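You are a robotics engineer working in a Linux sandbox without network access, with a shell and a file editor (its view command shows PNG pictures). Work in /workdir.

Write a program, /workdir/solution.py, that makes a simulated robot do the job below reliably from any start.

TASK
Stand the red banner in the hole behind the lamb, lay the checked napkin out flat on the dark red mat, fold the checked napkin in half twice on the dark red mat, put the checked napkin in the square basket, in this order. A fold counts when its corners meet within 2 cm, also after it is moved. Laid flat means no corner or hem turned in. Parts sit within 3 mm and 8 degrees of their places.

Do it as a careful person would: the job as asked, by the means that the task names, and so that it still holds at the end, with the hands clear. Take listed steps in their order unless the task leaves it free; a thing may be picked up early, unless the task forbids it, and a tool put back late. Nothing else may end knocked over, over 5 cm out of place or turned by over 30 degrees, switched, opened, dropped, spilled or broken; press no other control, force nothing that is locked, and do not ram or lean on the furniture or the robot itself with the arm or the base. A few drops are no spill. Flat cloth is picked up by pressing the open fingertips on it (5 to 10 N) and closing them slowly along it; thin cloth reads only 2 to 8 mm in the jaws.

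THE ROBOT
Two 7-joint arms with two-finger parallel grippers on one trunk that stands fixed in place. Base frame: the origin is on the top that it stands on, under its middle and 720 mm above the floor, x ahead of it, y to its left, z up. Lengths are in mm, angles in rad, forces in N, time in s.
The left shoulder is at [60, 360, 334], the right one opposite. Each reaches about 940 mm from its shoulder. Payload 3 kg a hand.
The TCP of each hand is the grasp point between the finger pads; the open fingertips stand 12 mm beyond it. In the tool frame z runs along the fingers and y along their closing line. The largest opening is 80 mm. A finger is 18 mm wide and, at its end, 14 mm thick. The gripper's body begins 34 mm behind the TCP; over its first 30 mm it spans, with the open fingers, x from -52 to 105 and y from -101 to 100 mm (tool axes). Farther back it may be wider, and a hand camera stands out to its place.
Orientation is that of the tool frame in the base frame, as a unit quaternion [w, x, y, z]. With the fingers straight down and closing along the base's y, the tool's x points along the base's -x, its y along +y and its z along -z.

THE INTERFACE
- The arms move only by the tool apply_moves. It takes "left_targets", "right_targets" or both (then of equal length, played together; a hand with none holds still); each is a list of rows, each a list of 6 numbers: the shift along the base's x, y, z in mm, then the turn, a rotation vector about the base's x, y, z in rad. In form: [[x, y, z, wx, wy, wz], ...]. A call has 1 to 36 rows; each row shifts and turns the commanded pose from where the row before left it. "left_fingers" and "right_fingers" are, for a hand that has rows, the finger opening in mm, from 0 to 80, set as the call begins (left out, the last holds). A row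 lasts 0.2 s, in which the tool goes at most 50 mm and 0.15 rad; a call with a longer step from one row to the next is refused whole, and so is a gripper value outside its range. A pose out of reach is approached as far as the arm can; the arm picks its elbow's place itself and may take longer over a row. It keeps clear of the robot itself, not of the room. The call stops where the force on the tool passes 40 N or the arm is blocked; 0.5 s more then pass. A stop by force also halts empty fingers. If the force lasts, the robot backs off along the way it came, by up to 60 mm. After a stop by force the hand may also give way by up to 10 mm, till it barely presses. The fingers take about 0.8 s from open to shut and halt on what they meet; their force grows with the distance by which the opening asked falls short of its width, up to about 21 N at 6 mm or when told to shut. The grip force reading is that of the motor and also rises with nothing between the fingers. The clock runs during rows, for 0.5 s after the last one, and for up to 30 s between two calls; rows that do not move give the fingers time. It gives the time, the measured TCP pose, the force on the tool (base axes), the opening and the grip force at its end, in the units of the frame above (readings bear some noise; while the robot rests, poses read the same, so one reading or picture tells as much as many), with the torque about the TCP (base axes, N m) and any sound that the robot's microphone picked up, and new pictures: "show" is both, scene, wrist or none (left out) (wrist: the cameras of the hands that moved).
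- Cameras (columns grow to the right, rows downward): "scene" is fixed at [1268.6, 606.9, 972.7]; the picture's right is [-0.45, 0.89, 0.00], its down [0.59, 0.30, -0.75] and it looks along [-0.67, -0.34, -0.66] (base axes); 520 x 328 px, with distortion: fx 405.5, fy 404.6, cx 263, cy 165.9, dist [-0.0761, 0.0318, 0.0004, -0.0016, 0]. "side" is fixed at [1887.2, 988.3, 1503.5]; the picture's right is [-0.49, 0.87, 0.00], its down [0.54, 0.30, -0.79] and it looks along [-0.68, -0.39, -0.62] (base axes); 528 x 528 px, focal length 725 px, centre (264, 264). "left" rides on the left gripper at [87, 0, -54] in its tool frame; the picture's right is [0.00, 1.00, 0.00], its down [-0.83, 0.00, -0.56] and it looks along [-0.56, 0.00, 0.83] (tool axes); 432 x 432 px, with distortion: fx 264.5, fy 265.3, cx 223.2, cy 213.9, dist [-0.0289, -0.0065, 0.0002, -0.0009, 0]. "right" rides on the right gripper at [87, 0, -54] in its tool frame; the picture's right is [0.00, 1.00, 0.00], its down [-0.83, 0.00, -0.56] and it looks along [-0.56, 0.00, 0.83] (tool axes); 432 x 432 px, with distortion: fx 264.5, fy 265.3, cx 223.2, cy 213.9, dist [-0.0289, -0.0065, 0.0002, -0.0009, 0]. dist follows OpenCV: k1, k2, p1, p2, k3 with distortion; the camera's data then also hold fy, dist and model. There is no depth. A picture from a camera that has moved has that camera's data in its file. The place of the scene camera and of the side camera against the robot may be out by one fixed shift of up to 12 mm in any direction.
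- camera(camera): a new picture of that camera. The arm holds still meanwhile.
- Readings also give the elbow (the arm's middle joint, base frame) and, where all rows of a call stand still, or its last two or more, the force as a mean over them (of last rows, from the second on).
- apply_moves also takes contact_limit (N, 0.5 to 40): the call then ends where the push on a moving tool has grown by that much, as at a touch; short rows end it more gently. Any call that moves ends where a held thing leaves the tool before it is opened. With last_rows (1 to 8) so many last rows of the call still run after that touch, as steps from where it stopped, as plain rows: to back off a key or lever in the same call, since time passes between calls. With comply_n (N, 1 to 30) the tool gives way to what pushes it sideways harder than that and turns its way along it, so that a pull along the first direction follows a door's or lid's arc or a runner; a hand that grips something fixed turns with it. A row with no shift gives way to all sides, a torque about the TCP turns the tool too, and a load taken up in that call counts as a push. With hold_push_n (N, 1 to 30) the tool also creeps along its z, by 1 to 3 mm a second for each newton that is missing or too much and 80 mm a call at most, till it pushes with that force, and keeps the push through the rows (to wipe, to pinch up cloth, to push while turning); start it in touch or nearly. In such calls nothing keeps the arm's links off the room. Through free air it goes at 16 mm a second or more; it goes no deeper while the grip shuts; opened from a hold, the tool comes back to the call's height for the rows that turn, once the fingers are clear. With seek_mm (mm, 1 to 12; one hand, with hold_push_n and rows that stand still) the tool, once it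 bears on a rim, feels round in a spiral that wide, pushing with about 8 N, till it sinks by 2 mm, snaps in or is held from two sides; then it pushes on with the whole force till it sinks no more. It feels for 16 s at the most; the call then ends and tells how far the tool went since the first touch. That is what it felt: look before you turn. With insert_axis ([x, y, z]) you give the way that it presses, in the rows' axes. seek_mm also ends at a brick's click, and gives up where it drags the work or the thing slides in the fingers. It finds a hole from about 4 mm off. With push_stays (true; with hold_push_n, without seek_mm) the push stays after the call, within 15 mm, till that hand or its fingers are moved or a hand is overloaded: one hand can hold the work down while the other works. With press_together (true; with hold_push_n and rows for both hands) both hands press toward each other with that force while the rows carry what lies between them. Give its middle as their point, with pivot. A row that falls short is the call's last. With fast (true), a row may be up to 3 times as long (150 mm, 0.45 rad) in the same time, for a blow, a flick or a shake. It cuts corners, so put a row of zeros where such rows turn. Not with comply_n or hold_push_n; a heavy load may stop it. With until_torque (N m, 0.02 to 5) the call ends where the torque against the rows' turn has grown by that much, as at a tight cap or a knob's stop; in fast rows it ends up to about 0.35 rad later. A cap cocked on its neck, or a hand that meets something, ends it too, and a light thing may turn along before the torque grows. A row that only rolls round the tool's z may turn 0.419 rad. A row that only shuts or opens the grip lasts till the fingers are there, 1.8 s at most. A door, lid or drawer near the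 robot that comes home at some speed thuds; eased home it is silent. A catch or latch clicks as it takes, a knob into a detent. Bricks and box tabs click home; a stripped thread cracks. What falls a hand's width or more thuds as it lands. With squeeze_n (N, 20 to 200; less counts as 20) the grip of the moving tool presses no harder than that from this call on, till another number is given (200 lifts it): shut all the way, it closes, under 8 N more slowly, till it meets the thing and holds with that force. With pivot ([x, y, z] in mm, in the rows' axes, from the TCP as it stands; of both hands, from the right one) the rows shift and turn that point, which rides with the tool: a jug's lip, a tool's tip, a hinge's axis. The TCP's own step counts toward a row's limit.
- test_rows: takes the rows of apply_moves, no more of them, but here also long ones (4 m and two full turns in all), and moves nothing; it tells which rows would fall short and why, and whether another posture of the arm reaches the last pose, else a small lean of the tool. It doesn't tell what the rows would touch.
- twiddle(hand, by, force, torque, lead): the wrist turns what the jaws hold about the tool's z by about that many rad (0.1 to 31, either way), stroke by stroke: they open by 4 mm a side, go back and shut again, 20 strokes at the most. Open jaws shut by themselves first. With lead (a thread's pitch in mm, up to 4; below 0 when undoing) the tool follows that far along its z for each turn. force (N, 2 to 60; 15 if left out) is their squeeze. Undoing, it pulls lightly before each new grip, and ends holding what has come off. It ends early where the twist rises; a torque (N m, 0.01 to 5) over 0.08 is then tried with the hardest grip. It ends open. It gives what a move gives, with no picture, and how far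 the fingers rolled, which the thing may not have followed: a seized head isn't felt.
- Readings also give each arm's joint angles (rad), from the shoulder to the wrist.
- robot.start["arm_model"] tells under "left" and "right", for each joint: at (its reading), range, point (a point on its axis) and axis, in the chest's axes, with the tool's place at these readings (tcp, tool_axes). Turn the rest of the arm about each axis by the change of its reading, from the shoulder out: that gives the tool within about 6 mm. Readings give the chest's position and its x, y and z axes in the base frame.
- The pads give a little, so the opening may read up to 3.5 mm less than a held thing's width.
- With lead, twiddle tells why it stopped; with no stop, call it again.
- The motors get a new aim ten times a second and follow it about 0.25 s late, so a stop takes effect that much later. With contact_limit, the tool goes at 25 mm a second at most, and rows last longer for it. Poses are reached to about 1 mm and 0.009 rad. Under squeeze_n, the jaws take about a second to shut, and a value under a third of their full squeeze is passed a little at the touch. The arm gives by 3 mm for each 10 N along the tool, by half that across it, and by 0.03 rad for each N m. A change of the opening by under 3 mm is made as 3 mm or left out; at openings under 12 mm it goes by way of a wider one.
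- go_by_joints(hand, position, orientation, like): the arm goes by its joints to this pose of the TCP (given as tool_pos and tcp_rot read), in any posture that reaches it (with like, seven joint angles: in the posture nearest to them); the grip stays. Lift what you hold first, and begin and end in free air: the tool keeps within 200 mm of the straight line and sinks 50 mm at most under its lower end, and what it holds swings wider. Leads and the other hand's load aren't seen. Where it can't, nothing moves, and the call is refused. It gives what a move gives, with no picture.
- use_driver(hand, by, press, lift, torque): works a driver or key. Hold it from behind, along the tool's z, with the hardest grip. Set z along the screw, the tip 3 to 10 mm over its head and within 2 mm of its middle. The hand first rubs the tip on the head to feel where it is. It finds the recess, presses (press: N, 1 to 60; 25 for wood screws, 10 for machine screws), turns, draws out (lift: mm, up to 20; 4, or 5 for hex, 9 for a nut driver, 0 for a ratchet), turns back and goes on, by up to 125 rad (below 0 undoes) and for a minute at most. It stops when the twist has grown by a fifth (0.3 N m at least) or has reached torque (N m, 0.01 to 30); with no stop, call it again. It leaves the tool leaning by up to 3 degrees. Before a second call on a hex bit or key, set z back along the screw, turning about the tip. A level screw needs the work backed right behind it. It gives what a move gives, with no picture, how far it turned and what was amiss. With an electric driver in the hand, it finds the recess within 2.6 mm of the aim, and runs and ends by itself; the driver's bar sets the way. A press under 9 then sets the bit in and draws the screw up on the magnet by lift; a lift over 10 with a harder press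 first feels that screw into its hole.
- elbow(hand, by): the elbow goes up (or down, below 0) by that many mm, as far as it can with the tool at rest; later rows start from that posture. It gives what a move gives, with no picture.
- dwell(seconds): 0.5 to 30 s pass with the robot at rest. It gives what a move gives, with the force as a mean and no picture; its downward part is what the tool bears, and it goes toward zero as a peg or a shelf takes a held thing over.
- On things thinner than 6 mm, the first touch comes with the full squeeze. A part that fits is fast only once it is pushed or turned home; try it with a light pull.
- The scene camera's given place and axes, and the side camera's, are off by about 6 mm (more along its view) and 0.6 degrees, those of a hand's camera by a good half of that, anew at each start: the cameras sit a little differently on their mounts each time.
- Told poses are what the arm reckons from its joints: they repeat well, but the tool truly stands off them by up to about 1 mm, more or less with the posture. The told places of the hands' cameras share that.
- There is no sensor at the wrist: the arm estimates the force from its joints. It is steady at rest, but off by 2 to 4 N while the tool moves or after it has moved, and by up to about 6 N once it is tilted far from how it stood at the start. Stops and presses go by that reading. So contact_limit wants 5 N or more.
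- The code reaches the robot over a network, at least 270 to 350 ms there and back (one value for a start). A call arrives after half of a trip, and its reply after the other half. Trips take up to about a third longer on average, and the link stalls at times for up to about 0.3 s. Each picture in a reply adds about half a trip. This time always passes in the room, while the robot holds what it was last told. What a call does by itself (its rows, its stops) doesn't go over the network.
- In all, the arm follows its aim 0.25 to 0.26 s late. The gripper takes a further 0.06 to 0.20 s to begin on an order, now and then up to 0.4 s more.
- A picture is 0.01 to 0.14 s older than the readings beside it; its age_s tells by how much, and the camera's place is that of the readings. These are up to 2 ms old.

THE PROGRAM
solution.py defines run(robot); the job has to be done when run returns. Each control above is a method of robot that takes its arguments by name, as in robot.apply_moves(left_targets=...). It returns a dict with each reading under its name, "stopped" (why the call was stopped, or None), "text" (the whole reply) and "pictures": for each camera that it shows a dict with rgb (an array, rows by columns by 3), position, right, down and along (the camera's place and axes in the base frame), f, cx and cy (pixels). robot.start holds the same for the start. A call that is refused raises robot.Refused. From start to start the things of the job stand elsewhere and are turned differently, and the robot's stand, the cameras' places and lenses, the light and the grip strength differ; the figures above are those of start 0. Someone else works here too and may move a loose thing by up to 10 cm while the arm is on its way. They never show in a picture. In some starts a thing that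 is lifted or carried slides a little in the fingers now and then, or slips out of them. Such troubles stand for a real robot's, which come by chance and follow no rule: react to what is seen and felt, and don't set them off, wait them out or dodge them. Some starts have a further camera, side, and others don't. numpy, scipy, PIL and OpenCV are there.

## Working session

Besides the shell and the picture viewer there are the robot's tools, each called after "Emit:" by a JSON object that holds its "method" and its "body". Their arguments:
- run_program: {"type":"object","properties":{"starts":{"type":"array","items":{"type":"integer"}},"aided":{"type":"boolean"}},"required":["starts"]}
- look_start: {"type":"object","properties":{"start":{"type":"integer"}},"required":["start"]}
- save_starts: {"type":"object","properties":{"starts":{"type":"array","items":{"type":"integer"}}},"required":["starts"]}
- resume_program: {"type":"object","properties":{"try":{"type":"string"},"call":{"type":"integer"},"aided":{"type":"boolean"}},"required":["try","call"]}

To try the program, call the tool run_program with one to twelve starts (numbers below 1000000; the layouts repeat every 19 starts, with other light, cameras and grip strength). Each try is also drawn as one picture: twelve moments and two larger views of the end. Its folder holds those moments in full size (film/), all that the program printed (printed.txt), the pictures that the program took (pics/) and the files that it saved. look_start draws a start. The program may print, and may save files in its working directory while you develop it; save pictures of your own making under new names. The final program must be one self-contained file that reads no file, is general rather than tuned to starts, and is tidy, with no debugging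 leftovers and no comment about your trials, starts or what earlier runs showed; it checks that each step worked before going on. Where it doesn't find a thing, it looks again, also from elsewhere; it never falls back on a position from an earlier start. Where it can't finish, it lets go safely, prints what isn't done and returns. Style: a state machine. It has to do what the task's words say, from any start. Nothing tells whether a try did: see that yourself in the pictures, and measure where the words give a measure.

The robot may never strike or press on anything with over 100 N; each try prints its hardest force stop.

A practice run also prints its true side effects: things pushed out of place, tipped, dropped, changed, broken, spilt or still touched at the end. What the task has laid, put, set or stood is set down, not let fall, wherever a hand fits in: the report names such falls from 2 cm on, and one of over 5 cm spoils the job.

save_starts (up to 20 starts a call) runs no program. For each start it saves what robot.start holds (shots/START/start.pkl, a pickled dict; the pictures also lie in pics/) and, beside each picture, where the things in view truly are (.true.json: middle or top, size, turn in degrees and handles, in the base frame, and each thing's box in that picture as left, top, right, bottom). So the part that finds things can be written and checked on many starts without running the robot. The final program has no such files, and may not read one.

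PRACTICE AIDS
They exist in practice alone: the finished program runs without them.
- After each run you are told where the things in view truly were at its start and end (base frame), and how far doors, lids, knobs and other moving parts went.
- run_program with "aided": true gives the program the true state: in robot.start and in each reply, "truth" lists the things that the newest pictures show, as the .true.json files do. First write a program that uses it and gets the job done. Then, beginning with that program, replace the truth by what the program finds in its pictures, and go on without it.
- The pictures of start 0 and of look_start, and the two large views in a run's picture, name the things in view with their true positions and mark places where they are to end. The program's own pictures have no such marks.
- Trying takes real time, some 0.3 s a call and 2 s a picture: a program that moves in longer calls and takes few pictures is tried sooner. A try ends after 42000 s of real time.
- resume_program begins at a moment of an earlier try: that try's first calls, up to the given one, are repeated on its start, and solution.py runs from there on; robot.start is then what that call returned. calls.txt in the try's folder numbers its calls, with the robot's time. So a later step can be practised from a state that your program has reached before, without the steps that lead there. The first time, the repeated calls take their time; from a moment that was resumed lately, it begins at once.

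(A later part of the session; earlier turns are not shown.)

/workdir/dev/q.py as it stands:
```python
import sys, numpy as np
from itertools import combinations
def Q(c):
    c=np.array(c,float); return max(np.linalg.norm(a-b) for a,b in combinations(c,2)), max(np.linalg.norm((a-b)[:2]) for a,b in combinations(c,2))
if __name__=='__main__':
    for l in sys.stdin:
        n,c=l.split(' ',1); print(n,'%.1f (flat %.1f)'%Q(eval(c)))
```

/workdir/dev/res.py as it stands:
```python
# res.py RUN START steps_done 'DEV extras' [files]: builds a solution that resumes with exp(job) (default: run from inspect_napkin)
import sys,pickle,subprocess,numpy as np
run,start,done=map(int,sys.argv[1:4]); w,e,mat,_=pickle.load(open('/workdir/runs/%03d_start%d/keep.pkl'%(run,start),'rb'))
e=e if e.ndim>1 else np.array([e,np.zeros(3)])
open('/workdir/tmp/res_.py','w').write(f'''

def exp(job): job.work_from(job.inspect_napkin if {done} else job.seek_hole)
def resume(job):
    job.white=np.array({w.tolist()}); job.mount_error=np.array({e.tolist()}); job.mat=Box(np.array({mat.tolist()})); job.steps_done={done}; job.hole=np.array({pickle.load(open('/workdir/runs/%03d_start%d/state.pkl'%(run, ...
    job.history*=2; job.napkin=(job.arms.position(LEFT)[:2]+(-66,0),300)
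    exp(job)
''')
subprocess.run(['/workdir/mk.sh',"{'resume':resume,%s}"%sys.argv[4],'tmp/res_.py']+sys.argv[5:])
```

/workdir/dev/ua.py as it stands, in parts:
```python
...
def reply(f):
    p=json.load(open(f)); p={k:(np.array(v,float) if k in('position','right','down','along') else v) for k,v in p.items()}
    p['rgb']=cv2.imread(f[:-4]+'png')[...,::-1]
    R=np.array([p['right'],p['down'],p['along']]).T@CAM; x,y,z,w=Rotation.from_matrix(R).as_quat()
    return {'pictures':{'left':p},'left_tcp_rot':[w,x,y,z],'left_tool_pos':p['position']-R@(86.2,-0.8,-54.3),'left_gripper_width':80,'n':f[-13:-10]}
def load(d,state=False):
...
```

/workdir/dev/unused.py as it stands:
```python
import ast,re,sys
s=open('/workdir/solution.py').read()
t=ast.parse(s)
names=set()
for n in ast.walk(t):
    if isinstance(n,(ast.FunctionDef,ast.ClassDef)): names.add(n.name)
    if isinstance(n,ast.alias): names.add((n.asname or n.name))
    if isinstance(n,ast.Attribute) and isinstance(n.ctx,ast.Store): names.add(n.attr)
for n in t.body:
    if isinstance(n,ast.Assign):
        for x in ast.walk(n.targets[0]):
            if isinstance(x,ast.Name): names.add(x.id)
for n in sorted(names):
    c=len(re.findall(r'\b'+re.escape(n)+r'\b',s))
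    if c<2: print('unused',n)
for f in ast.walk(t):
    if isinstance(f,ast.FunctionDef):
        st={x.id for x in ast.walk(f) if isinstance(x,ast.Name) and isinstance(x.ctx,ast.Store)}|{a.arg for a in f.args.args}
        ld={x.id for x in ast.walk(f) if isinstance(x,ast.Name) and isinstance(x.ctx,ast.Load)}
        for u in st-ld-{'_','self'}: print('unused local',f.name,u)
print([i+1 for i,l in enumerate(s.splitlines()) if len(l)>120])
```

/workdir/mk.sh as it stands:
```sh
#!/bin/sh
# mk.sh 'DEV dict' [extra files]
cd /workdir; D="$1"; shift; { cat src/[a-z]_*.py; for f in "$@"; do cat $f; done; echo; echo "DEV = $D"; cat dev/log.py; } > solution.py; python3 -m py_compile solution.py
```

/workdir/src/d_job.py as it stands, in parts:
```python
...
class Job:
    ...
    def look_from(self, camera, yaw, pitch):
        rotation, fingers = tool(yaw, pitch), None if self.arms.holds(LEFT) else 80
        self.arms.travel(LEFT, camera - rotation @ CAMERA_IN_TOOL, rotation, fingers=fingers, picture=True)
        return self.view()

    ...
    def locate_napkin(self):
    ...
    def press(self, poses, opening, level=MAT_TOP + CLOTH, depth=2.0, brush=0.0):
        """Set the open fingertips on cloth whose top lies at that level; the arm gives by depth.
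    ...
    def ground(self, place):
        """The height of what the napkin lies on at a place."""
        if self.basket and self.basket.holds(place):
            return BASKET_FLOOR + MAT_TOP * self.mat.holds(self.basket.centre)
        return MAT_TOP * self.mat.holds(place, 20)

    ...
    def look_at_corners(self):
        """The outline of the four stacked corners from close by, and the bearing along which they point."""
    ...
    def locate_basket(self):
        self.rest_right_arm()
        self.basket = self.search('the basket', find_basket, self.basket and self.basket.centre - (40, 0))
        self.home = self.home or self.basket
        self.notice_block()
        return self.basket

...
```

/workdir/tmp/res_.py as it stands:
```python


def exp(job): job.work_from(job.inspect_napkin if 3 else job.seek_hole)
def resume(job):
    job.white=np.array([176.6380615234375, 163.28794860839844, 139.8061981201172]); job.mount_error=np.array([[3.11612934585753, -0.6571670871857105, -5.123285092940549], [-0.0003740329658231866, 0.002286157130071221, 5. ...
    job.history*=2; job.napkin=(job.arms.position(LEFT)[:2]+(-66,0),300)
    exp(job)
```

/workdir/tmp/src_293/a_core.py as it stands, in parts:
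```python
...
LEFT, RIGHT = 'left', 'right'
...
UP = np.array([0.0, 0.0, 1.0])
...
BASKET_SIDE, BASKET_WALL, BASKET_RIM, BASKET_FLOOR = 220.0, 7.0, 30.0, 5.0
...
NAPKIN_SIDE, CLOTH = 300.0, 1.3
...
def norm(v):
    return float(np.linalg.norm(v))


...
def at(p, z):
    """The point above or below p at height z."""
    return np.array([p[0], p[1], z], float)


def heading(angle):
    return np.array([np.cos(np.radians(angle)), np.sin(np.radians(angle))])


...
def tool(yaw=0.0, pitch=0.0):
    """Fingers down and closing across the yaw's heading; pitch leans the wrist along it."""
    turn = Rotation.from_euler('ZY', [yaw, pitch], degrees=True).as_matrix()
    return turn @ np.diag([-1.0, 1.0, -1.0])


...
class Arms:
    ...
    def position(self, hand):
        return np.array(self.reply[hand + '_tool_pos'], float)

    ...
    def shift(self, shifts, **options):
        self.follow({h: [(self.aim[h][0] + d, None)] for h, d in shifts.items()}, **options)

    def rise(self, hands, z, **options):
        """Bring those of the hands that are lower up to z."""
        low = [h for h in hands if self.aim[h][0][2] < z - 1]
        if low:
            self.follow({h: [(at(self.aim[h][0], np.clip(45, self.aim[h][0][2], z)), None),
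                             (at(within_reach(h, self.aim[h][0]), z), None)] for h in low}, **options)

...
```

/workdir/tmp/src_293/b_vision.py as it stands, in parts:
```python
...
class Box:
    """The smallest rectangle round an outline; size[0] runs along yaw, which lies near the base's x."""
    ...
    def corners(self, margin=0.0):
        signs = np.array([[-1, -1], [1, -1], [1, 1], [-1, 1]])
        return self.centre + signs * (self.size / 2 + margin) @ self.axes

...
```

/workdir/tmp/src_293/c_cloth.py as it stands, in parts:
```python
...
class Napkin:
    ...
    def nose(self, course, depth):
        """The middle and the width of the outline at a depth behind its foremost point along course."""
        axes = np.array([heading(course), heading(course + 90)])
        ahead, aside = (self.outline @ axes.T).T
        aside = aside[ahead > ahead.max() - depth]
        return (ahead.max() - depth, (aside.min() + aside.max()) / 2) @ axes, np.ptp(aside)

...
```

```bash
cd /workdir; cat > dev/x113.py <<'EOF'

def _mark(tag):
    C = np.array(TR['checked napkin']['own_corners']); M = np.array([at(heading(180), 0), at(heading(90), 0), UP])
    print(tag + '%.0f' % max(norm(a - b) for a, b in combinations(C, 2)), C[2], ''.join('(%d,%d,%d)' % tuple(np.round(M @ (C[i] - C[2]))) for i in (0, 3, 1)), TR['square basket']['centre'][:2], TR['checked napkin']['lies_open'])
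def slide(job, extra, back=55, depth=1.0):
    arms = job.arms; basket = job.locate_basket(); job.locate_napkin()
    close, course = job.look_at_corners(); _mark('before ')
    tip = close.nose(course, 10)[0] + 10 * heading(course)
    nook = min(basket.corners(-BASKET_WALL), key=lambda c: norm(c - tip))
    print('way', (nook - tip).round())
    place = tip - back * heading(course)
    job.press({LEFT: (place, tool(course + 180, 0))}, 24, job.ground(place) + 4 * CLOTH, depth)
    print('F', arms.reply['left_wrist_force'])
    with suppress(Slipped): arms.shift({LEFT: at(nook - tip + extra * heading(course), 0)}, step=2)
    arms.rise([LEFT], 70, step=15)
    job.look_from(at(nook, 150), course + 180, 20); _mark('after ')
def exp(job):
    job.basket = Box(job.arms.position(LEFT)[:2] + 110 * np.array([[-1, -1], [1, -1], [1, 1], [-1, 1.0]]))
    job.napkin = (job.basket.centre, 220)
    slide(job, -3); slide(job, 6)
EOF
python3 dev/res.py 295 615 4 "" dev/x113.py && echo ok
```

```text
ok
```

Emit:
{"method": "resume_program", "body": {"try": "294_start615", "call": 161, "aided": true}}

```text
start 615: the program ran to its end; ended at 542 s after 17 calls; force stops 0; side effects: napkin basket was pushed out of place; picture: runs/296_start615/film.png
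truly, at the start (base frame, mm): plaster lamb middle [273.0, 198.0, 40.0], turned 173.0 degrees; easter banner middle [403.0, 216.0, 73.0], turned -95.0 degrees; checked napkin middle [599.0, 322.0, 11.0], its own corners [[504.0, 440.0, 1.0], [507.0, 224.0, 1.0], [690.0, 192.0, 1.0], [683.0, 427.0, 1.0]], 48% lying open; dark red mat top [402.0, -154.0, 4.0], turned -90.0 degrees; square basket top [361.0, 413.0, 5.0], turned -90.0 degrees; square basket middle [361.0, 413.0, 15.0], turned -90.0 degrees; dark red mat middle [402.0, -154.0, 2.0], turned -90.0 degrees; banner block middle [405.0, 243.0, 12.0], turned -95.0 degrees; white egg middle [546.0, 742.0, 71.0], turned 0.0 degrees; dye bowl middle [290.0, 750.0, 80.0], turned 0.0 degrees
truly, at the end (base frame, mm): plaster lamb middle [273.0, 198.0, 40.0], turned 173.0 degrees; easter banner middle [340.0, 176.0, 71.0], turned -36.0 degrees; checked napkin middle [556.0, 20.0, 16.0], its own corners [[467.0, 34.0, 10.0], [475.0, 12.0, 11.0], [472.0, 18.0, 11.0], [470.0, 18.0, 10.0]], 24% lying open; dark red mat top [402.0, -154.0, 4.0], turned -90.0 degrees; square basket top [608.0, 24.0, 9.0], turned -137.0 degrees; square basket middle [608.0, 24.0, 19.0], turned -137.0 degrees; dark red mat middle [402.0, -154.0, 2.0], turned -90.0 degrees; banner block middle [404.0, 243.0, 12.0], turned -95.0 degrees; small t-shirt middle [369.0, -584.0, 52.0], its own corners (two of the hem, then the upper outer ends) [[479.0, -559.0, 55.0], [476.0, -634.0, 49.0], [397.0, -651.0, 51.0], [400.0, -521.0, 52.0]], the middle of its top edge [480.0, -582.0, 51.0], 29% lying open; folded t-shirt middle [376.0, -582.0, 31.0], turned -89.0 degrees; folded t-shirt middle [387.0, -589.0, 10.0], turned -91.0 degrees
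before 16 [509.  31.  14.] (-1,14,4)(0,3,-2)(3,-1,-1) [608.0, 24.0] 0.24
way [-50.  -6.]
F [-0.2, 0.6, 1.1]
after 22 [470.  17.  11.] (-2,21,-1)(0,1,-1)(-2,-1,1) [608.0, 24.0] 0.25
before 22 [470.  17.  11.] (-2,21,-1)(0,1,-1)(-2,-1,1) [608.0, 24.0] 0.25
way [-12.  -3.]
F [0.3, 0.8, 2.2]
after 23 [472.  18.  11.] (5,16,-1)(2,0,-1)(-3,-6,0) [608.0, 24.0] 0.24
t=542 real 83
```

```bash
cd /workdir; cat > dev/cl3.py <<'EOF'
import sys,glob,json,cv2,numpy as np
ims=[]
for d in sorted(sum([glob.glob('/workdir/runs/%s_start*'%r) for r in sys.argv[1:]],[])):
    for f in sorted(glob.glob(d+'/pics/*left.png')):
        j=json.load(open(f[:-4]+'.json')); o=np.array(j['position']); A=np.array([j['right'],j['down'],j['along']])
        if not 145<o[2]<155: continue
        im=cv2.imread(f); t=np.arange(-55,55,0.45); y,x=np.meshgrid(-t+o[1],-t+o[0]+30); P=(np.dstack([x,y,np.full_like(x,10)])-o)@A.T
        K=np.array([[j['f'],0,j['cx']],[0,j.get('fy',j['f']),j['cy']],[0,0,1]])
        uv=cv2.projectPoints(P.reshape(-1,1,3),np.zeros(3),np.zeros(3),K,np.array(j.get('dist',[0.]*5),float))[0].reshape(len(t),len(t),2).astype(np.float32)
        ims.append(cv2.remap(im,uv[...,0],uv[...,1],cv2.INTER_CUBIC))
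cv2.imwrite('/workdir/tmp/m.png',np.hstack(ims[-5:]))
EOF
python3 dev/cl3.py 296
```

```text
(no output)
```

View /workdir/tmp/m.png

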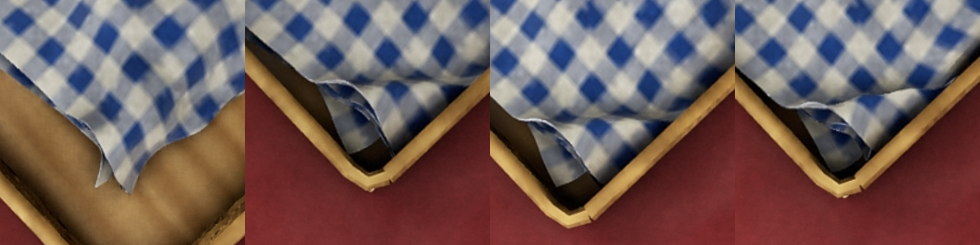

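```bash
cd /workdir; cat src/[a-z]_*.py > solution.py; python3 -c "import solution"; python3 dev/unused.py; awk 'length>120' solution.py; grep -n "truth\|DEV\|PAR(\| open(" solution.py; cp solution.py tmp/final_297.py; cp -r src tmp/src_297; wc -l solution.py
```

```text
[]
1504 solution.py
```

Emit:
{"method": "run_program", "body": {"starts": [619,620,621,622,623,624,625,626,627,628,629,630]}}

```text
start 619: the program ran to its end; ended at 654 s after 216 calls; force stops 0; side effects: none; picture: runs/297_start619/film.png
truly, at the start (base frame, mm): plaster lamb middle [214.0, 226.0, 40.0], turned 154.0 degrees; easter banner middle [355.0, 222.0, 73.0], turned -94.0 degrees; checked napkin middle [599.0, 322.0, 11.0], its own corners [[504.0, 440.0, 1.0], [507.0, 224.0, 1.0], [690.0, 192.0, 1.0], [683.0, 427.0, 1.0]], 48% lying open; dark red mat top [414.0, -150.0, 4.0], turned -90.0 degrees; square basket top [361.0, 413.0, 5.0], turned -90.0 degrees; square basket middle [361.0, 413.0, 15.0], turned -90.0 degrees; banner block middle [357.0, 249.0, 12.0], turned -94.0 degrees; white egg middle [546.0, 742.0, 71.0], turned 0.0 degrees; dye bowl middle [290.0, 750.0, 80.0], turned 0.0 degrees; dark red mat middle [414.0, -150.0, 2.0], turned -90.0 degrees; white egg middle [494.0, 794.0, 71.0], turned 0.0 degrees
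truly, at the end (base frame, mm): plaster lamb middle [214.0, 226.0, 40.0], turned 154.0 degrees; easter banner middle [275.0, 189.0, 71.0], turned -41.0 degrees; checked napkin middle [345.0, 411.0, 12.0], its own corners [[280.0, 342.0, 17.0], [297.0, 346.0, 15.0], [283.0, 337.0, 13.0], [290.0, 342.0, 10.0]], 24% lying open; dark red mat top [414.0, -150.0, 4.0], turned -90.0 degrees; square basket top [362.0, 411.0, 5.0], turned -90.0 degrees; small t-shirt middle [369.0, -584.0, 52.0], its own corners (two of the hem, then the upper outer ends) [[479.0, -559.0, 55.0], [476.0, -634.0, 49.0], [397.0, -651.0, 51.0], [400.0, -521.0, 52.0]], the middle of its top edge [480.0, -582.0, 51.0], 29% lying open; folded t-shirt middle [376.0, -582.0, 31.0], turned -89.0 degrees; folded t-shirt middle [387.0, -589.0, 10.0], turned -91.0 degrees; banner block middle [356.0, 249.0, 12.0], turned -94.0 degrees; square basket middle [362.0, 411.0, 15.0], turned -90.0 degrees
The job is done.

start 620: the program ran to its end; ended at 480 s after 154 calls; force stops 0; side effects: none; picture: runs/297_start620/film.png
truly, at the start (base frame, mm): plaster lamb middle [257.0, 237.0, 40.0], turned 166.0 degrees; easter banner middle [459.0, 201.0, 73.0], turned -88.0 degrees; checked napkin middle [599.0, 322.0, 11.0], its own corners [[504.0, 440.0, 1.0], [507.0, 224.0, 1.0], [690.0, 192.0, 1.0], [683.0, 427.0, 1.0]], 48% lying open; dark red mat top [417.0, -155.0, 4.0], turned -90.0 degrees; square basket top [361.0, 413.0, 5.0], turned -90.0 degrees; square basket middle [361.0, 413.0, 15.0], turned -90.0 degrees; white egg middle [546.0, 742.0, 71.0], turned 0.0 degrees; banner block middle [457.0, 228.0, 12.0], turned -87.0 degrees; white egg middle [494.0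, 794.0, 71.0], turned 0.0 degrees; dark red mat middle [417.0, -155.0, 2.0], turned -90.0 degrees; dye bowl middle [290.0, 750.0, 80.0], turned 0.0 degrees; boiled egg tray middle [520.0, 820.0, 50.0], turned 90.0 degrees; white egg middle [546.0, 846.0, 71.0], turned 0.0 degrees
truly, at the end (base frame, mm): plaster lamb middle [256.0, 237.0, 40.0], turned 166.0 degrees; easter banner middle [323.0, 211.0, 71.0], turned -33.0 degrees; checked napkin middle [354.0, 409.0, 13.0], its own corners [[282.0, 354.0, 17.0], [290.0, 343.0, 7.0], [290.0, 347.0, 9.0], [286.0, 349.0, 9.0]], 23% lying open; dark red mat top [417.0, -155.0, 4.0], turned -90.0 degrees; square basket top [361.0, 414.0, 5.0], turned -90.0 degrees; small t-shirt middle [369.0, -584.0, 52.0], its own corners (two of the hem, then the upper outer ends) [[479.0, -559.0, 55.0], [476.0, -634.0, 49.0], [397.0, -651.0, 51.0], [400.0, -521.0, 52.0]], the middle of its top edge [480.0, -582.0, 51.0], 29% lying open; banner block middle [457.0, 229.0, 12.0], turned -87.0 degrees; folded t-shirt middle [376.0, -582.0, 31.0], turned -89.0 degrees; folded t-shirt middle [387.0, -589.0, 10.0], turned -91.0 degrees; square basket middle [361.0, 414.0, 15.0], turned -90.0 degrees
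The job is done.

start 621: the program ran to its end; ended at 547 s after 176 calls; force stops 0; side effects: none; picture: runs/297_start621/film.png
truly, at the start (base frame, mm): plaster lamb middle [285.0, 226.0, 40.0], turned -171.0 degrees; easter banner middle [445.0, 206.0, 73.0], turned -69.0 degrees; checked napkin middle [599.0, 322.0, 11.0], its own corners [[504.0, 440.0, 1.0], [507.0, 224.0, 1.0], [690.0, 192.0, 1.0], [683.0, 427.0, 1.0]], 48% lying open; dark red mat top [447.0, -157.0, 4.0], turned -90.0 degrees; square basket top [361.0, 413.0, 5.0], turned -90.0 degrees; square basket middle [361.0, 413.0, 15.0], turned -90.0 degrees; banner block middle [435.0, 232.0, 12.0], turned -69.0 degrees; white egg middle [546.0, 742.0, 71.0], turned 0.0 degrees; dark red mat middle [447.0, -157.0, 2.0], turned -90.0 degrees; white egg middle [494.0, 794.0, 71.0], turned 0.0 degrees; dye bowl middle [290.0, 750.0, 80.0], turned 0.0 degrees; boiled egg tray middle [520.0, 820.0, 50.0], turned 90.0 degrees; white egg middle [546.0, 846.0, 71.0], turned 0.0 degrees
truly, at the end (base frame, mm): plaster lamb middle [286.0, 226.0, 40.0], turned -171.0 degrees; easter banner middle [355.0, 223.0, 71.0], turned -23.0 degrees; checked napkin middle [361.0, 396.0, 14.0], its own corners [[288.0, 334.0, 7.0], [302.0, 327.0, 15.0], [301.0, 332.0, 18.0], [292.0, 336.0, 8.0]], 23% lying open; dark red mat top [447.0, -157.0, 4.0], turned -90.0 degrees; square basket top [362.0, 410.0, 5.0], turned -90.0 degrees; small t-shirt middle [369.0, -584.0, 52.0], its own corners (two of the hem, then the upper outer ends) [[479.0, -559.0, 55.0], [476.0, -634.0, 49.0], [397.0, -651.0, 51.0], [400.0, -521.0, 52.0]], the middle of its top edge [480.0, -582.0, 51.0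], 29% lying open; folded t-shirt middle [376.0, -582.0, 31.0], turned -89.0 degrees; banner block middle [435.0, 231.0, 12.0], turned -69.0 degrees; folded t-shirt middle [387.0, -589.0, 10.0], turned -91.0 degrees; square basket middle [362.0, 410.0, 15.0], turned -90.0 degrees; dark red mat middle [447.0, -157.0, 2.0], turned -90.0 degrees
bring_basket: stopped in row 24 (left hand): the held thing left the tool
The job is done.

start 622: the program ran to its end; ended at 483 s after 152 calls; force stops 0; side effects: none; picture: runs/297_start622/film.png
truly, at the start (base frame, mm): plaster lamb middle [251.0, 217.0, 40.0], turned -159.0 degrees; easter banner middle [406.0, 202.0, 73.0], turned -100.0 degrees; checked napkin middle [599.0, 322.0, 11.0], its own corners [[504.0, 440.0, 1.0], [507.0, 224.0, 1.0], [690.0, 192.0, 1.0], [683.0, 427.0, 1.0]], 48% lying open; dark red mat top [420.0, -154.0, 4.0], turned -91.0 degrees; square basket top [361.0, 413.0, 5.0], turned -90.0 degrees; dark red mat middle [420.0, -154.0, 2.0], turned -91.0 degrees; square basket middle [361.0, 413.0, 15.0], turned -90.0 degrees; white egg middle [546.0, 742.0, 71.0], turned 0.0 degrees; dye bowl middle [290.0, 750.0, 80.0], turned 0.0 degrees; white egg middle [494.0, 794.0, 71.0], turned 0.0 degrees; banner block middle [411.0, 229.0, 12.0], turned -100.0 degrees; boiled egg tray middle [520.0, 820.0, 50.0], turned 90.0 degrees; white egg middle [546.0, 846.0, 71.0], turned 0.0 degrees
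truly, at the end (base frame, mm): plaster lamb middle [251.0, 217.0, 40.0], turned -159.0 degrees; easter banner middle [317.0, 222.0, 71.0], turned -24.0 degrees; checked napkin middle [362.0, 408.0, 12.0], its own corners [[309.0, 332.0, 6.0], [292.0, 342.0, 10.0], [294.0, 336.0, 13.0], [301.0, 340.0, 6.0]], 27% lying open; dark red mat top [420.0, -154.0, 4.0], turned -91.0 degrees; square basket top [363.0, 411.0, 5.0], turned -91.0 degrees; small t-shirt middle [369.0, -584.0, 52.0], its own corners (two of the hem, then the upper outer ends) [[479.0, -559.0, 55.0], [476.0, -634.0, 49.0], [397.0, -651.0, 51.0], [400.0, -521.0, 52.0]], the middle of its top edge [480.0, -582.0, 51.0], 29% lying open; folded t-shirt middle [376.0, -582.0, 31.0], turned -89.0 degrees; banner block middle [410.0, 228.0, 12.0], turned -100.0 degrees; folded t-shirt middle [387.0, -589.0, 10.0], turned -91.0 degrees; square basket middle [363.0, 411.0, 15.0], turned -91.0 degrees
The job is done.

start 623: the program ran to its end; ended at 479 s after 153 calls; force stops 0; side effects: none; picture: runs/297_start623/film.png
truly, at the start (base frame, mm): plaster lamb middle [286.0, 211.0, 40.0], turned -159.0 degrees; easter banner middle [460.0, 209.0, 73.0], turned -105.0 degrees; checked napkin middle [599.0, 322.0, 11.0], its own corners [[504.0, 440.0, 1.0], [507.0, 224.0, 1.0], [690.0, 192.0, 1.0], [683.0, 427.0, 1.0]], 48% lying open; dark red mat top [432.0, -155.0, 4.0], turned -90.0 degrees; square basket top [361.0, 413.0, 5.0], turned -90.0 degrees; square basket middle [361.0, 413.0, 15.0], turned -90.0 degrees; banner block middle [467.0, 235.0, 12.0], turned -105.0 degrees; white egg middle [546.0, 742.0, 71.0], turned 0.0 degrees; dye bowl middle [290.0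, 750.0, 80.0], turned 0.0 degrees; boiled egg tray middle [520.0, 820.0, 50.0], turned 90.0 degrees; dark red mat middle [432.0, -155.0, 2.0], turned -90.0 degrees; white egg middle [546.0, 846.0, 71.0], turned 0.0 degrees
truly, at the end (base frame, mm): plaster lamb middle [285.0, 211.0, 40.0], turned -159.0 degrees; easter banner middle [351.0, 216.0, 71.0], turned -24.0 degrees; checked napkin middle [348.0, 419.0, 15.0], its own corners [[289.0, 341.0, 16.0], [300.0, 342.0, 18.0], [294.0, 348.0, 15.0], [297.0, 341.0, 14.0]], 24% lying open; dark red mat top [432.0, -155.0, 4.0], turned -90.0 degrees; square basket top [361.0, 414.0, 5.0], turned -90.0 degrees; small t-shirt middle [369.0, -584.0, 52.0], its own corners (two of the hem, then the upper outer ends) [[479.0, -559.0, 55.0], [476.0, -634.0, 49.0], [397.0, -651.0, 51.0], [400.0, -521.0, 52.0]], the middle of its top edge [480.0, -582.0, 51.0], 29% lying open; banner block middle [468.0, 235.0, 12.0], turned -105.0 degrees; folded t-shirt middle [376.0, -582.0, 31.0], turned -89.0 degrees; folded t-shirt middle [387.0, -589.0, 10.0], turned -91.0 degrees; square basket middle [361.0, 414.0, 15.0], turned -90.0 degrees; dark red mat middle [432.0, -155.0, 2.0], turned -90.0 degrees
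The job is done.

start 624: the program ran to its end; ended at 509 s after 155 calls; force stops 0; side effects: none; picture: runs/297_start624/film.png
truly, at the start (base frame, mm): plaster lamb middle [229.0, 228.0, 40.0], turned -163.0 degrees; easter banner middle [341.0, 224.0, 73.0], turned -95.0 degrees; checked napkin middle [599.0, 322.0, 11.0], its own corners [[504.0, 440.0, 1.0], [507.0, 224.0, 1.0], [690.0, 192.0, 1.0], [683.0, 427.0, 1.0]], 48% lying open; dark red mat top [404.0, -149.0, 4.0], turned -91.0 degrees; square basket top [361.0, 413.0, 5.0], turned -90.0 degrees; square basket middle [361.0, 413.0, 15.0], turned -90.0 degrees; banner block middle [343.0, 251.0, 12.0], turned -95.0 degrees; dark red mat middle [404.0, -149.0, 2.0], turned -91.0 degrees
truly, at the end (base frame, mm): plaster lamb middle [229.0, 228.0, 40.0], turned -163.0 degrees; easter banner middle [295.0, 228.0, 71.0], turned -31.0 degrees; checked napkin middle [354.0, 407.0, 18.0], its own corners [[286.0, 350.0, 16.0], [294.0, 341.0, 8.0], [290.0, 343.0, 9.0], [292.0, 347.0, 10.0]], 22% lying open; dark red mat top [404.0, -149.0, 4.0], turned -91.0 degrees; square basket top [362.0, 411.0, 5.0], turned -90.0 degrees; small t-shirt middle [369.0, -584.0, 52.0], its own corners (two of the hem, then the upper outer ends) [[479.0, -559.0, 55.0], [476.0, -634.0, 49.0], [397.0, -651.0, 51.0], [400.0, -521.0, 52.0]], the middle of its top edge [480.0, -582.0, 51.0], 29% lying open; folded t-shirt middle [376.0, -582.0, 31.0], turned -89.0 degrees; folded t-shirt middle [387.0, -589.0, 10.0], turned -91.0 degrees; banner block middle [342.0, 251.0, 12.0], turned -94.0 degrees; square basket middle [362.0, 411.0, 15.0], turned -90.0 degrees
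The job is done.

start 625: the program ran to its end; ended at 484 s after 153 calls; force stops 0; side effects: none; picture: runs/297_start625/film.png
truly, at the start (base frame, mm): plaster lamb middle [267.0, 217.0, 40.0], turned -179.0 degrees; easter banner middle [392.0, 206.0, 73.0], turned -73.0 degrees; checked napkin middle [599.0, 322.0, 11.0], its own corners [[504.0, 440.0, 1.0], [507.0, 224.0, 1.0], [690.0, 192.0, 1.0], [683.0, 427.0, 1.0]], 48% lying open; dark red mat top [424.0, -152.0, 4.0], turned -92.0 degrees; square basket top [361.0, 413.0, 5.0], turned -90.0 degrees; square basket middle [361.0, 413.0, 15.0], turned -90.0 degrees; white egg middle [546.0, 742.0, 71.0], turned 0.0 degrees; banner block middle [383.0, 232.0, 12.0], turned -73.0 degrees; white egg middle [494.0, 794.0, 71.0], turned 0.0 degrees; dark red mat middle [424.0, -152.0, 2.0], turned -92.0 degrees; dye bowl middle [290.0, 750.0, 80.0], turned 0.0 degrees; boiled egg tray middle [520.0, 820.0, 50.0], turned 90.0 degrees; white egg middle [546.0, 846.0, 71.0], turned 0.0 degrees
truly, at the end (base frame, mm): plaster lamb middle [267.0, 217.0, 40.0], turned -179.0 degrees; easter banner middle [336.0, 205.0, 71.0], turned -26.0 degrees; checked napkin middle [360.0, 400.0, 15.0], its own corners [[282.0, 354.0, 10.0], [289.0, 342.0, 12.0], [289.0, 347.0, 11.0], [288.0, 349.0, 6.0]], 23% lying open; dark red mat top [424.0, -152.0, 4.0], turned -92.0 degrees; square basket top [363.0, 414.0, 5.0], turned -90.0 degrees; small t-shirt middle [369.0, -584.0, 52.0], its own corners (two of the hem, then the upper outer ends) [[479.0, -559.0, 55.0], [476.0, -634.0, 49.0], [397.0, -651.0, 51.0], [400.0, -521.0, 52.0]], the middle of its top edge [480.0, -582.0, 51.0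], 29% lying open; folded t-shirt middle [376.0, -582.0, 31.0], turned -89.0 degrees; folded t-shirt middle [387.0, -589.0, 10.0], turned -91.0 degrees; banner block middle [383.0, 231.0, 12.0], turned -73.0 degrees; square basket middle [363.0, 414.0, 15.0], turned -90.0 degrees
The job is done.

start 626: the program ran to its end; ended at 615 s after 201 calls; force stops 0; side effects: none; picture: runs/297_start626/film.png
truly, at the start (base frame, mm): plaster lamb middle [271.0, 226.0, 40.0], turned 153.0 degrees; easter banner middle [408.0, 218.0, 73.0], turned -81.0 degrees; checked napkin middle [599.0, 322.0, 11.0], its own corners [[504.0, 440.0, 1.0], [507.0, 224.0, 1.0], [690.0, 192.0, 1.0], [683.0, 427.0, 1.0]], 48% lying open; dark red mat top [406.0, -148.0, 4.0], turned -91.0 degrees; square basket top [361.0, 413.0, 5.0], turned -90.0 degrees; dark red mat middle [406.0, -148.0, 2.0], turned -91.0 degrees; square basket middle [361.0, 413.0, 15.0], turned -90.0 degrees; white egg middle [546.0, 742.0, 71.0], turned 0.0 degrees; banner block middle [404.0, 245.0, 12.0], turned -81.0 degrees; white egg middle [494.0, 794.0, 71.0], turned 0.0 degrees; dye bowl middle [290.0, 750.0, 80.0], turned 0.0 degrees; boiled egg tray middle [520.0, 820.0, 50.0], turned 90.0 degrees
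truly, at the end (base frame, mm): plaster lamb middle [271.0, 226.0, 40.0], turned 153.0 degrees; easter banner middle [333.0, 192.0, 71.0], turned -32.0 degrees; checked napkin middle [349.0, 411.0, 14.0], its own corners [[277.0, 355.0, 12.0], [296.0, 348.0, 14.0], [289.0, 342.0, 11.0], [292.0, 352.0, 6.0]], 24% lying open; dark red mat top [406.0, -148.0, 4.0], turned -91.0 degrees; square basket top [359.0, 416.0, 5.0], turned -90.0 degrees; small t-shirt middle [369.0, -584.0, 52.0], its own corners (two of the hem, then the upper outer ends) [[479.0, -559.0, 55.0], [476.0, -634.0, 49.0], [397.0, -651.0, 51.0], [400.0, -521.0, 52.0]], the middle of its top edge [480.0, -582.0, 51.0], 29% lying open; folded t-shirt middle [376.0, -582.0, 31.0], turned -89.0 degrees; banner block middle [404.0, 245.0, 12.0], turned -81.0 degrees; folded t-shirt middle [387.0, -589.0, 10.0], turned -91.0 degrees; square basket middle [359.0, 416.0, 15.0], turned -90.0 degrees
Not done: make the napkin's corners meet.

start 627: the program ran to its end; ended at 477 s after 152 calls; force stops 0; side effects: none; picture: runs/297_start627/film.png
truly, at the start (base frame, mm): plaster lamb middle [226.0, 230.0, 40.0], turned 152.0 degrees; easter banner middle [435.0, 214.0, 73.0], turned -84.0 degrees; checked napkin middle [599.0, 322.0, 11.0], its own corners [[504.0, 440.0, 1.0], [507.0, 224.0, 1.0], [690.0, 192.0, 1.0], [683.0, 427.0, 1.0]], 48% lying open; dark red mat top [447.0, -151.0, 4.0], turned -90.0 degrees; square basket top [361.0, 413.0, 5.0], turned -90.0 degrees; square basket middle [361.0, 413.0, 15.0], turned -90.0 degrees; banner block middle [432.0, 241.0, 12.0], turned -84.0 degrees; white egg middle [546.0, 742.0, 71.0], turned 0.0 degrees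; dark red mat middle [447.0, -151.0, 2.0], turned -90.0 degrees; white egg middle [494.0, 794.0, 71.0], turned 0.0 degrees; dye bowl middle [290.0, 750.0, 80.0], turned 0.0 degrees; boiled egg tray middle [520.0, 820.0, 50.0], turned 90.0 degrees
truly, at the end (base frame, mm): plaster lamb middle [226.0, 230.0, 40.0], turned 152.0 degrees; easter banner middle [287.0, 193.0, 71.0], turned -38.0 degrees; checked napkin middle [355.0, 417.0, 14.0], its own corners [[287.0, 352.0, 6.0], [294.0, 344.0, 8.0], [291.0, 343.0, 6.0], [298.0, 349.0, 7.0]], 24% lying open; dark red mat top [447.0, -151.0, 4.0], turned -90.0 degrees; square basket top [362.0, 414.0, 5.0], turned -90.0 degrees; small t-shirt middle [369.0, -584.0, 52.0], its own corners (two of the hem, then the upper outer ends) [[479.0, -559.0, 55.0], [476.0, -634.0, 49.0], [397.0, -651.0, 51.0], [400.0, -521.0, 52.0]], the middle of its top edge [480.0, -582.0, 51.0], 29% lying open; folded t-shirt middle [376.0, -582.0, 31.0], turned -89.0 degrees; banner block middle [431.0, 241.0, 12.0], turned -83.0 degrees; folded t-shirt middle [387.0, -589.0, 10.0], turned -91.0 degrees; square basket middle [362.0, 414.0, 15.0], turned -90.0 degrees; dark red mat middle [447.0, -151.0, 2.0], turned -90.0 degrees
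The job is done.

start 628: the program ran to its end; ended at 489 s after 152 calls; force stops 0; side effects: none; picture: runs/297_start628/film.png
truly, at the start (base frame, mm): plaster lamb middle [292.0, 217.0, 40.0], turned 162.0 degrees; easter banner middle [437.0, 200.0, 73.0], turned -83.0 degrees; checked napkin middle [599.0, 322.0, 11.0], its own corners [[504.0, 440.0, 1.0], [507.0, 224.0, 1.0], [690.0, 192.0, 1.0], [683.0, 427.0, 1.0]], 48% lying open; dark red mat top [414.0, -150.0, 4.0], turned -90.0 degrees; square basket top [361.0, 413.0, 5.0], turned -90.0 degrees; banner block middle [433.0, 227.0, 12.0], turned -83.0 degrees; dark red mat middle [414.0, -150.0, 2.0], turned -90.0 degrees; square basket middle [361.0, 413.0, 15.0], turned -90.0 degrees; white egg middle [546.0, 742.0, 71.0], turned 0.0 degrees; dye bowl middle [290.0, 750.0, 80.0], turned 0.0 degrees; white egg middle [494.0, 794.0, 71.0], turned 0.0 degrees; boiled egg tray middle [520.0, 820.0, 50.0], turned 90.0 degrees; white egg middle [546.0, 846.0, 71.0], turned 0.0 degrees
truly, at the end (base frame, mm): plaster lamb middle [291.0, 217.0, 40.0], turned 162.0 degrees; easter banner middle [358.0, 190.0, 71.0], turned -29.0 degrees; checked napkin middle [352.0, 415.0, 17.0], its own corners [[292.0, 349.0, 19.0], [297.0, 340.0, 11.0], [294.0, 343.0, 10.0], [302.0, 351.0, 8.0]], 23% lying open; dark red mat top [414.0, -150.0, 4.0], turned -90.0 degrees; square basket top [364.0, 414.0, 5.0], turned -90.0 degrees; small t-shirt middle [369.0, -584.0, 52.0], its own corners (two of the hem, then the upper outer ends) [[479.0, -559.0, 55.0], [476.0, -634.0, 49.0], [397.0, -651.0, 51.0], [400.0, -521.0, 52.0]], the middle of its top edge [480.0, -582.0, 51.0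], 29% lying open; folded t-shirt middle [376.0, -582.0, 31.0], turned -89.0 degrees; banner block middle [433.0, 226.0, 12.0], turned -83.0 degrees; folded t-shirt middle [387.0, -589.0, 10.0], turned -91.0 degrees; square basket middle [364.0, 414.0, 15.0], turned -90.0 degrees
The job is done.

start 629: the program ran to its end; ended at 486 s after 152 calls; force stops 0; side effects: none; picture: runs/297_start629/film.png
truly, at the start (base frame, mm): plaster lamb middle [277.0, 204.0, 40.0], turned -178.0 degrees; easter banner middle [411.0, 214.0, 73.0], turned -78.0 degrees; checked napkin middle [599.0, 322.0, 11.0], its own corners [[504.0, 440.0, 1.0], [507.0, 224.0, 1.0], [690.0, 192.0, 1.0], [683.0, 427.0, 1.0]], 48% lying open; dark red mat top [414.0, -145.0, 4.0], turned -89.0 degrees; square basket top [361.0, 413.0, 5.0], turned -90.0 degrees; square basket middle [361.0, 413.0, 15.0], turned -90.0 degrees; white egg middle [546.0, 742.0, 71.0], turned 0.0 degrees; dark red mat middle [414.0, -145.0, 2.0], turned -89.0 degrees; banner block middle [406.0, 241.0, 12.0], turned -78.0 degrees; white egg middle [494.0, 794.0, 71.0], turned 0.0 degrees; dye bowl middle [290.0, 750.0, 80.0], turned 0.0 degrees; boiled egg tray middle [520.0, 820.0, 50.0], turned 90.0 degrees
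truly, at the end (base frame, mm): plaster lamb middle [276.0, 204.0, 40.0], turned -177.0 degrees; easter banner middle [346.0, 196.0, 71.0], turned -23.0 degrees; checked napkin middle [358.0, 409.0, 14.0], its own corners [[285.0, 349.0, 16.0], [297.0, 344.0, 12.0], [295.0, 345.0, 12.0], [290.0, 344.0, 9.0]], 22% lying open; dark red mat top [414.0, -145.0, 4.0], turned -89.0 degrees; square basket top [364.0, 410.0, 5.0], turned -90.0 degrees; small t-shirt middle [369.0, -584.0, 52.0], its own corners (two of the hem, then the upper outer ends) [[479.0, -559.0, 55.0], [476.0, -634.0, 49.0], [397.0, -651.0, 51.0], [400.0, -521.0, 52.0]], the middle of its top edge [480.0, -582.0, 51.0], 29% lying open; folded t-shirt middle [376.0, -582.0, 31.0], turned -89.0 degrees; banner block middle [407.0, 240.0, 12.0], turned -79.0 degrees; folded t-shirt middle [387.0, -589.0, 10.0], turned -91.0 degrees; square basket middle [364.0, 410.0, 15.0], turned -90.0 degrees
The job is done.

start 630: the program ran to its end; ended at 732 s after 213 calls; force stops 0; side effects: none; picture: runs/297_start630/film.png
truly, at the start (base frame, mm): plaster lamb middle [225.0, 224.0, 40.0], turned 161.0 degrees; easter banner middle [430.0, 217.0, 73.0], turned -98.0 degrees; checked napkin middle [599.0, 322.0, 11.0], its own corners [[504.0, 440.0, 1.0], [507.0, 224.0, 1.0], [690.0, 192.0, 1.0], [683.0, 427.0, 1.0]], 48% lying open; dark red mat top [419.0, -157.0, 4.0], turned -89.0 degrees; square basket top [361.0, 413.0, 5.0], turned -90.0 degrees; square basket middle [361.0, 413.0, 15.0], turned -90.0 degrees; banner block middle [433.0, 244.0, 12.0], turned -98.0 degrees; dark red mat middle [419.0, -157.0, 2.0], turned -89.0 degrees; dye bowl middle [290.0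, 750.0, 80.0], turned 0.0 degrees
truly, at the end (base frame, mm): plaster lamb middle [225.0, 225.0, 40.0], turned 162.0 degrees; easter banner middle [287.0, 192.0, 71.0], turned -43.0 degrees; checked napkin middle [590.0, -88.0, 10.0], its own corners [[561.0, 103.0, 5.0], [729.0, -109.0, 18.0], [507.0, -235.0, 5.0], [677.0, -37.0, 9.0]], 52% lying open; dark red mat top [419.0, -157.0, 4.0], turned -89.0 degrees; square basket top [361.0, 413.0, 5.0], turned -90.0 degrees; small t-shirt middle [369.0, -584.0, 52.0], its own corners (two of the hem, then the upper outer ends) [[479.0, -559.0, 55.0], [476.0, -634.0, 49.0], [397.0, -651.0, 51.0], [400.0, -521.0, 52.0]], the middle of its top edge [480.0, -582.0, 51.0], 29% lying open; folded t-shirt middle [376.0, -582.0, 31.0], turned -89.0 degrees; banner block middle [432.0, 244.0, 12.0], turned -97.0 degrees; folded t-shirt middle [387.0, -589.0, 10.0], turned -91.0 degrees; square basket middle [361.0, 413.0, 15.0], turned -90.0 degrees
fetch_napkin: the left hand fell short of its aim
spread_napkin: the right hand holds no cloth
Giving up: shake_out_napkin does not succeed.
Not done: lay the napkin out flat on the mat.
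Not done: fold the napkin in half.
Not done: fold the napkin in half again.
Not done: put the napkin in the basket.
```

```bash
cd /workdir; python3 dev/q.py <<'EOF'
619 [[280.0, 342.0, 17.0], [297.0, 346.0, 15.0], [283.0, 337.0, 13.0], [290.0, 342.0, 10.0]]
620 [[282.0, 354.0, 17.0], [290.0, 343.0, 7.0], [290.0, 347.0, 9.0], [286.0, 349.0, 9.0]]
621 [[288.0, 334.0, 7.0], [302.0, 327.0, 15.0], [301.0, 332.0, 18.0], [292.0, 336.0, 8.0]]
622 [[309.0, 332.0, 6.0], [292.0, 342.0, 10.0], [294.0, 336.0, 13.0], [301.0, 340.0, 6.0]]
623 [[289.0, 341.0, 16.0], [300.0, 342.0, 18.0], [294.0, 348.0, 15.0], [297.0, 341.0, 14.0]]
624 [[286.0, 350.0, 16.0], [294.0, 341.0, 8.0], [290.0, 343.0, 9.0], [292.0, 347.0, 10.0]]
625 [[282.0, 354.0, 10.0], [289.0, 342.0, 12.0], [289.0, 347.0, 11.0], [288.0, 349.0, 6.0]]
626 [[277.0, 355.0, 12.0], [296.0, 348.0, 14.0], [289.0, 342.0, 11.0], [292.0, 352.0, 6.0]]
627 [[287.0, 352.0, 6.0], [294.0, 344.0, 8.0], [291.0, 343.0, 6.0], [298.0, 349.0, 7.0]]
628 [[292.0, 349.0, 19.0], [297.0, 340.0, 11.0], [294.0, 343.0, 10.0], [302.0, 351.0, 8.0]]
629 [[285.0, 349.0, 16.0], [297.0, 344.0, 12.0], [295.0, 345.0, 12.0], [290.0, 344.0, 9.0]]
EOF
grep -l "fetch_napkin:" runs/*/printed.txt | tail; for d in runs/2[0-9][0-9]_start*; do s=${d##*start}; if [ $((s%19)) = 3 ]; then echo $d $(wc -l < $d/calls.txt); fi; done | tr '\n' ';' | sed 's/runs.//g'; echo; grep -A14 "== fetch" runs/295_start611/log.txt | cut -c1-220 | head -24; grep -B4 "== fetch" runs/295_start611/log.txt | cut -c1-250 | head -6
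python3 - <<'EOF'
import cv2
im=cv2.imread('/workdir/runs/297_start630/film.png'); cv2.imwrite('/workdir/tmp/m.png',im[:600])
EOF
```

```text
619 17.6 (flat 17.5)
620 16.9 (flat 13.6)
621 17.6 (flat 15.7)
622 20.1 (flat 19.7)
623 11.2 (flat 11.0)
624 14.5 (flat 12.0)
625 14.0 (flat 13.9)
626 20.3 (flat 20.2)
627 11.4 (flat 11.4)
628 15.0 (flat 12.1)
629 13.6 (flat 13.0)
runs/149_start257/printed.txt
runs/179_start362/printed.txt
runs/297_start630/printed.txt
208_start402 137;218_start421 138;245_start478 180;262_start497;262_start516;264_start516 255;265_start535 151;268_start554 175;288_start573 158;292_start592 142;294_start611 161;295_start611 392;297_start630 213;
== fetch_napkin after call 22
  #23 t69 l [676.5, 235.7, 199.8] F[1, 0, -1] w49.9 j0.2 
  #24 t71 l [676.5, 235.2, 46.1] F[0, 0, 0] w49.9 j0.2 
  #25 t75 l [678.1, 237.5, 13.8] F[-1, 1, 5] w49.9 j0.2 
  #26 t82 l [678.3, 237.6, 13.9] F[1, 1, 3] w2.6 j0.2 
  #27 t84 l [677.9, 237.0, 50.0] F[1, 1, -1] w2.6 j0.2 
  #28 t91 l [380.6, -240.5, 22.6] F[0, 0, 1] w2.6 j0.3 
  #29 t92 l [380.5, -240.4, 22.5] F[0, 0, 1] w29.7 j0.3 
== inspect_napkin after call 29
  #30 t96 l [555.7, -140.4, 326.4] F[1, 1, 0] w80.1 j0.3 
      nap 636,-15,5 444,-5,5 370,-279,9 578,-311,5 top43 open0.71 d01,23,03,12,02,13=[192, 210, 302, 284, 375, 334]
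  #31 t103 l [425.6, -143.9, 324.3] F[2, 0, -1] w80.1 j0.7 
  #32 t110 l [553.5, -143.1, 275.0] F[-1, 0, 1] w80.1 j0.3 
   seen share 0.680 box [240. 312.] sides [(302, 6, 92, 4), (195, 15, 76, 3), (287, 36, 85, -22), (208, 16, 73, -18)] corners [[575.0, -310.0], [637.0, -14.0], [443.0, -5.0], [369.0, -282.0]]
== spread_napkin after call 32
== inspect_napkin after call 20
  #21 t63 l [480.9, 321.4, 426.3] F[0, -1, 0] w80.1 j0.2 
  #22 t66 l [669.6, 312.2, 211.1] F[-1, -1, 0] w80.1 j0.2 
   seen share 0.395 box [215. 222.] sides [(215, 21, 92, 2), (164, 21, 111, 14), (200, 24, 81, -8), (172, 11, 87, -8)] corners [[686.0, 195.0], [679.0, 410.0], [516.0, 427.0], [517.0, 227.0]]
== fetch_napkin after call 22bash: runs/262_start497/calls.txt: No such file or directory
bash: runs/262_start516/calls.txt: No such file or directory
```

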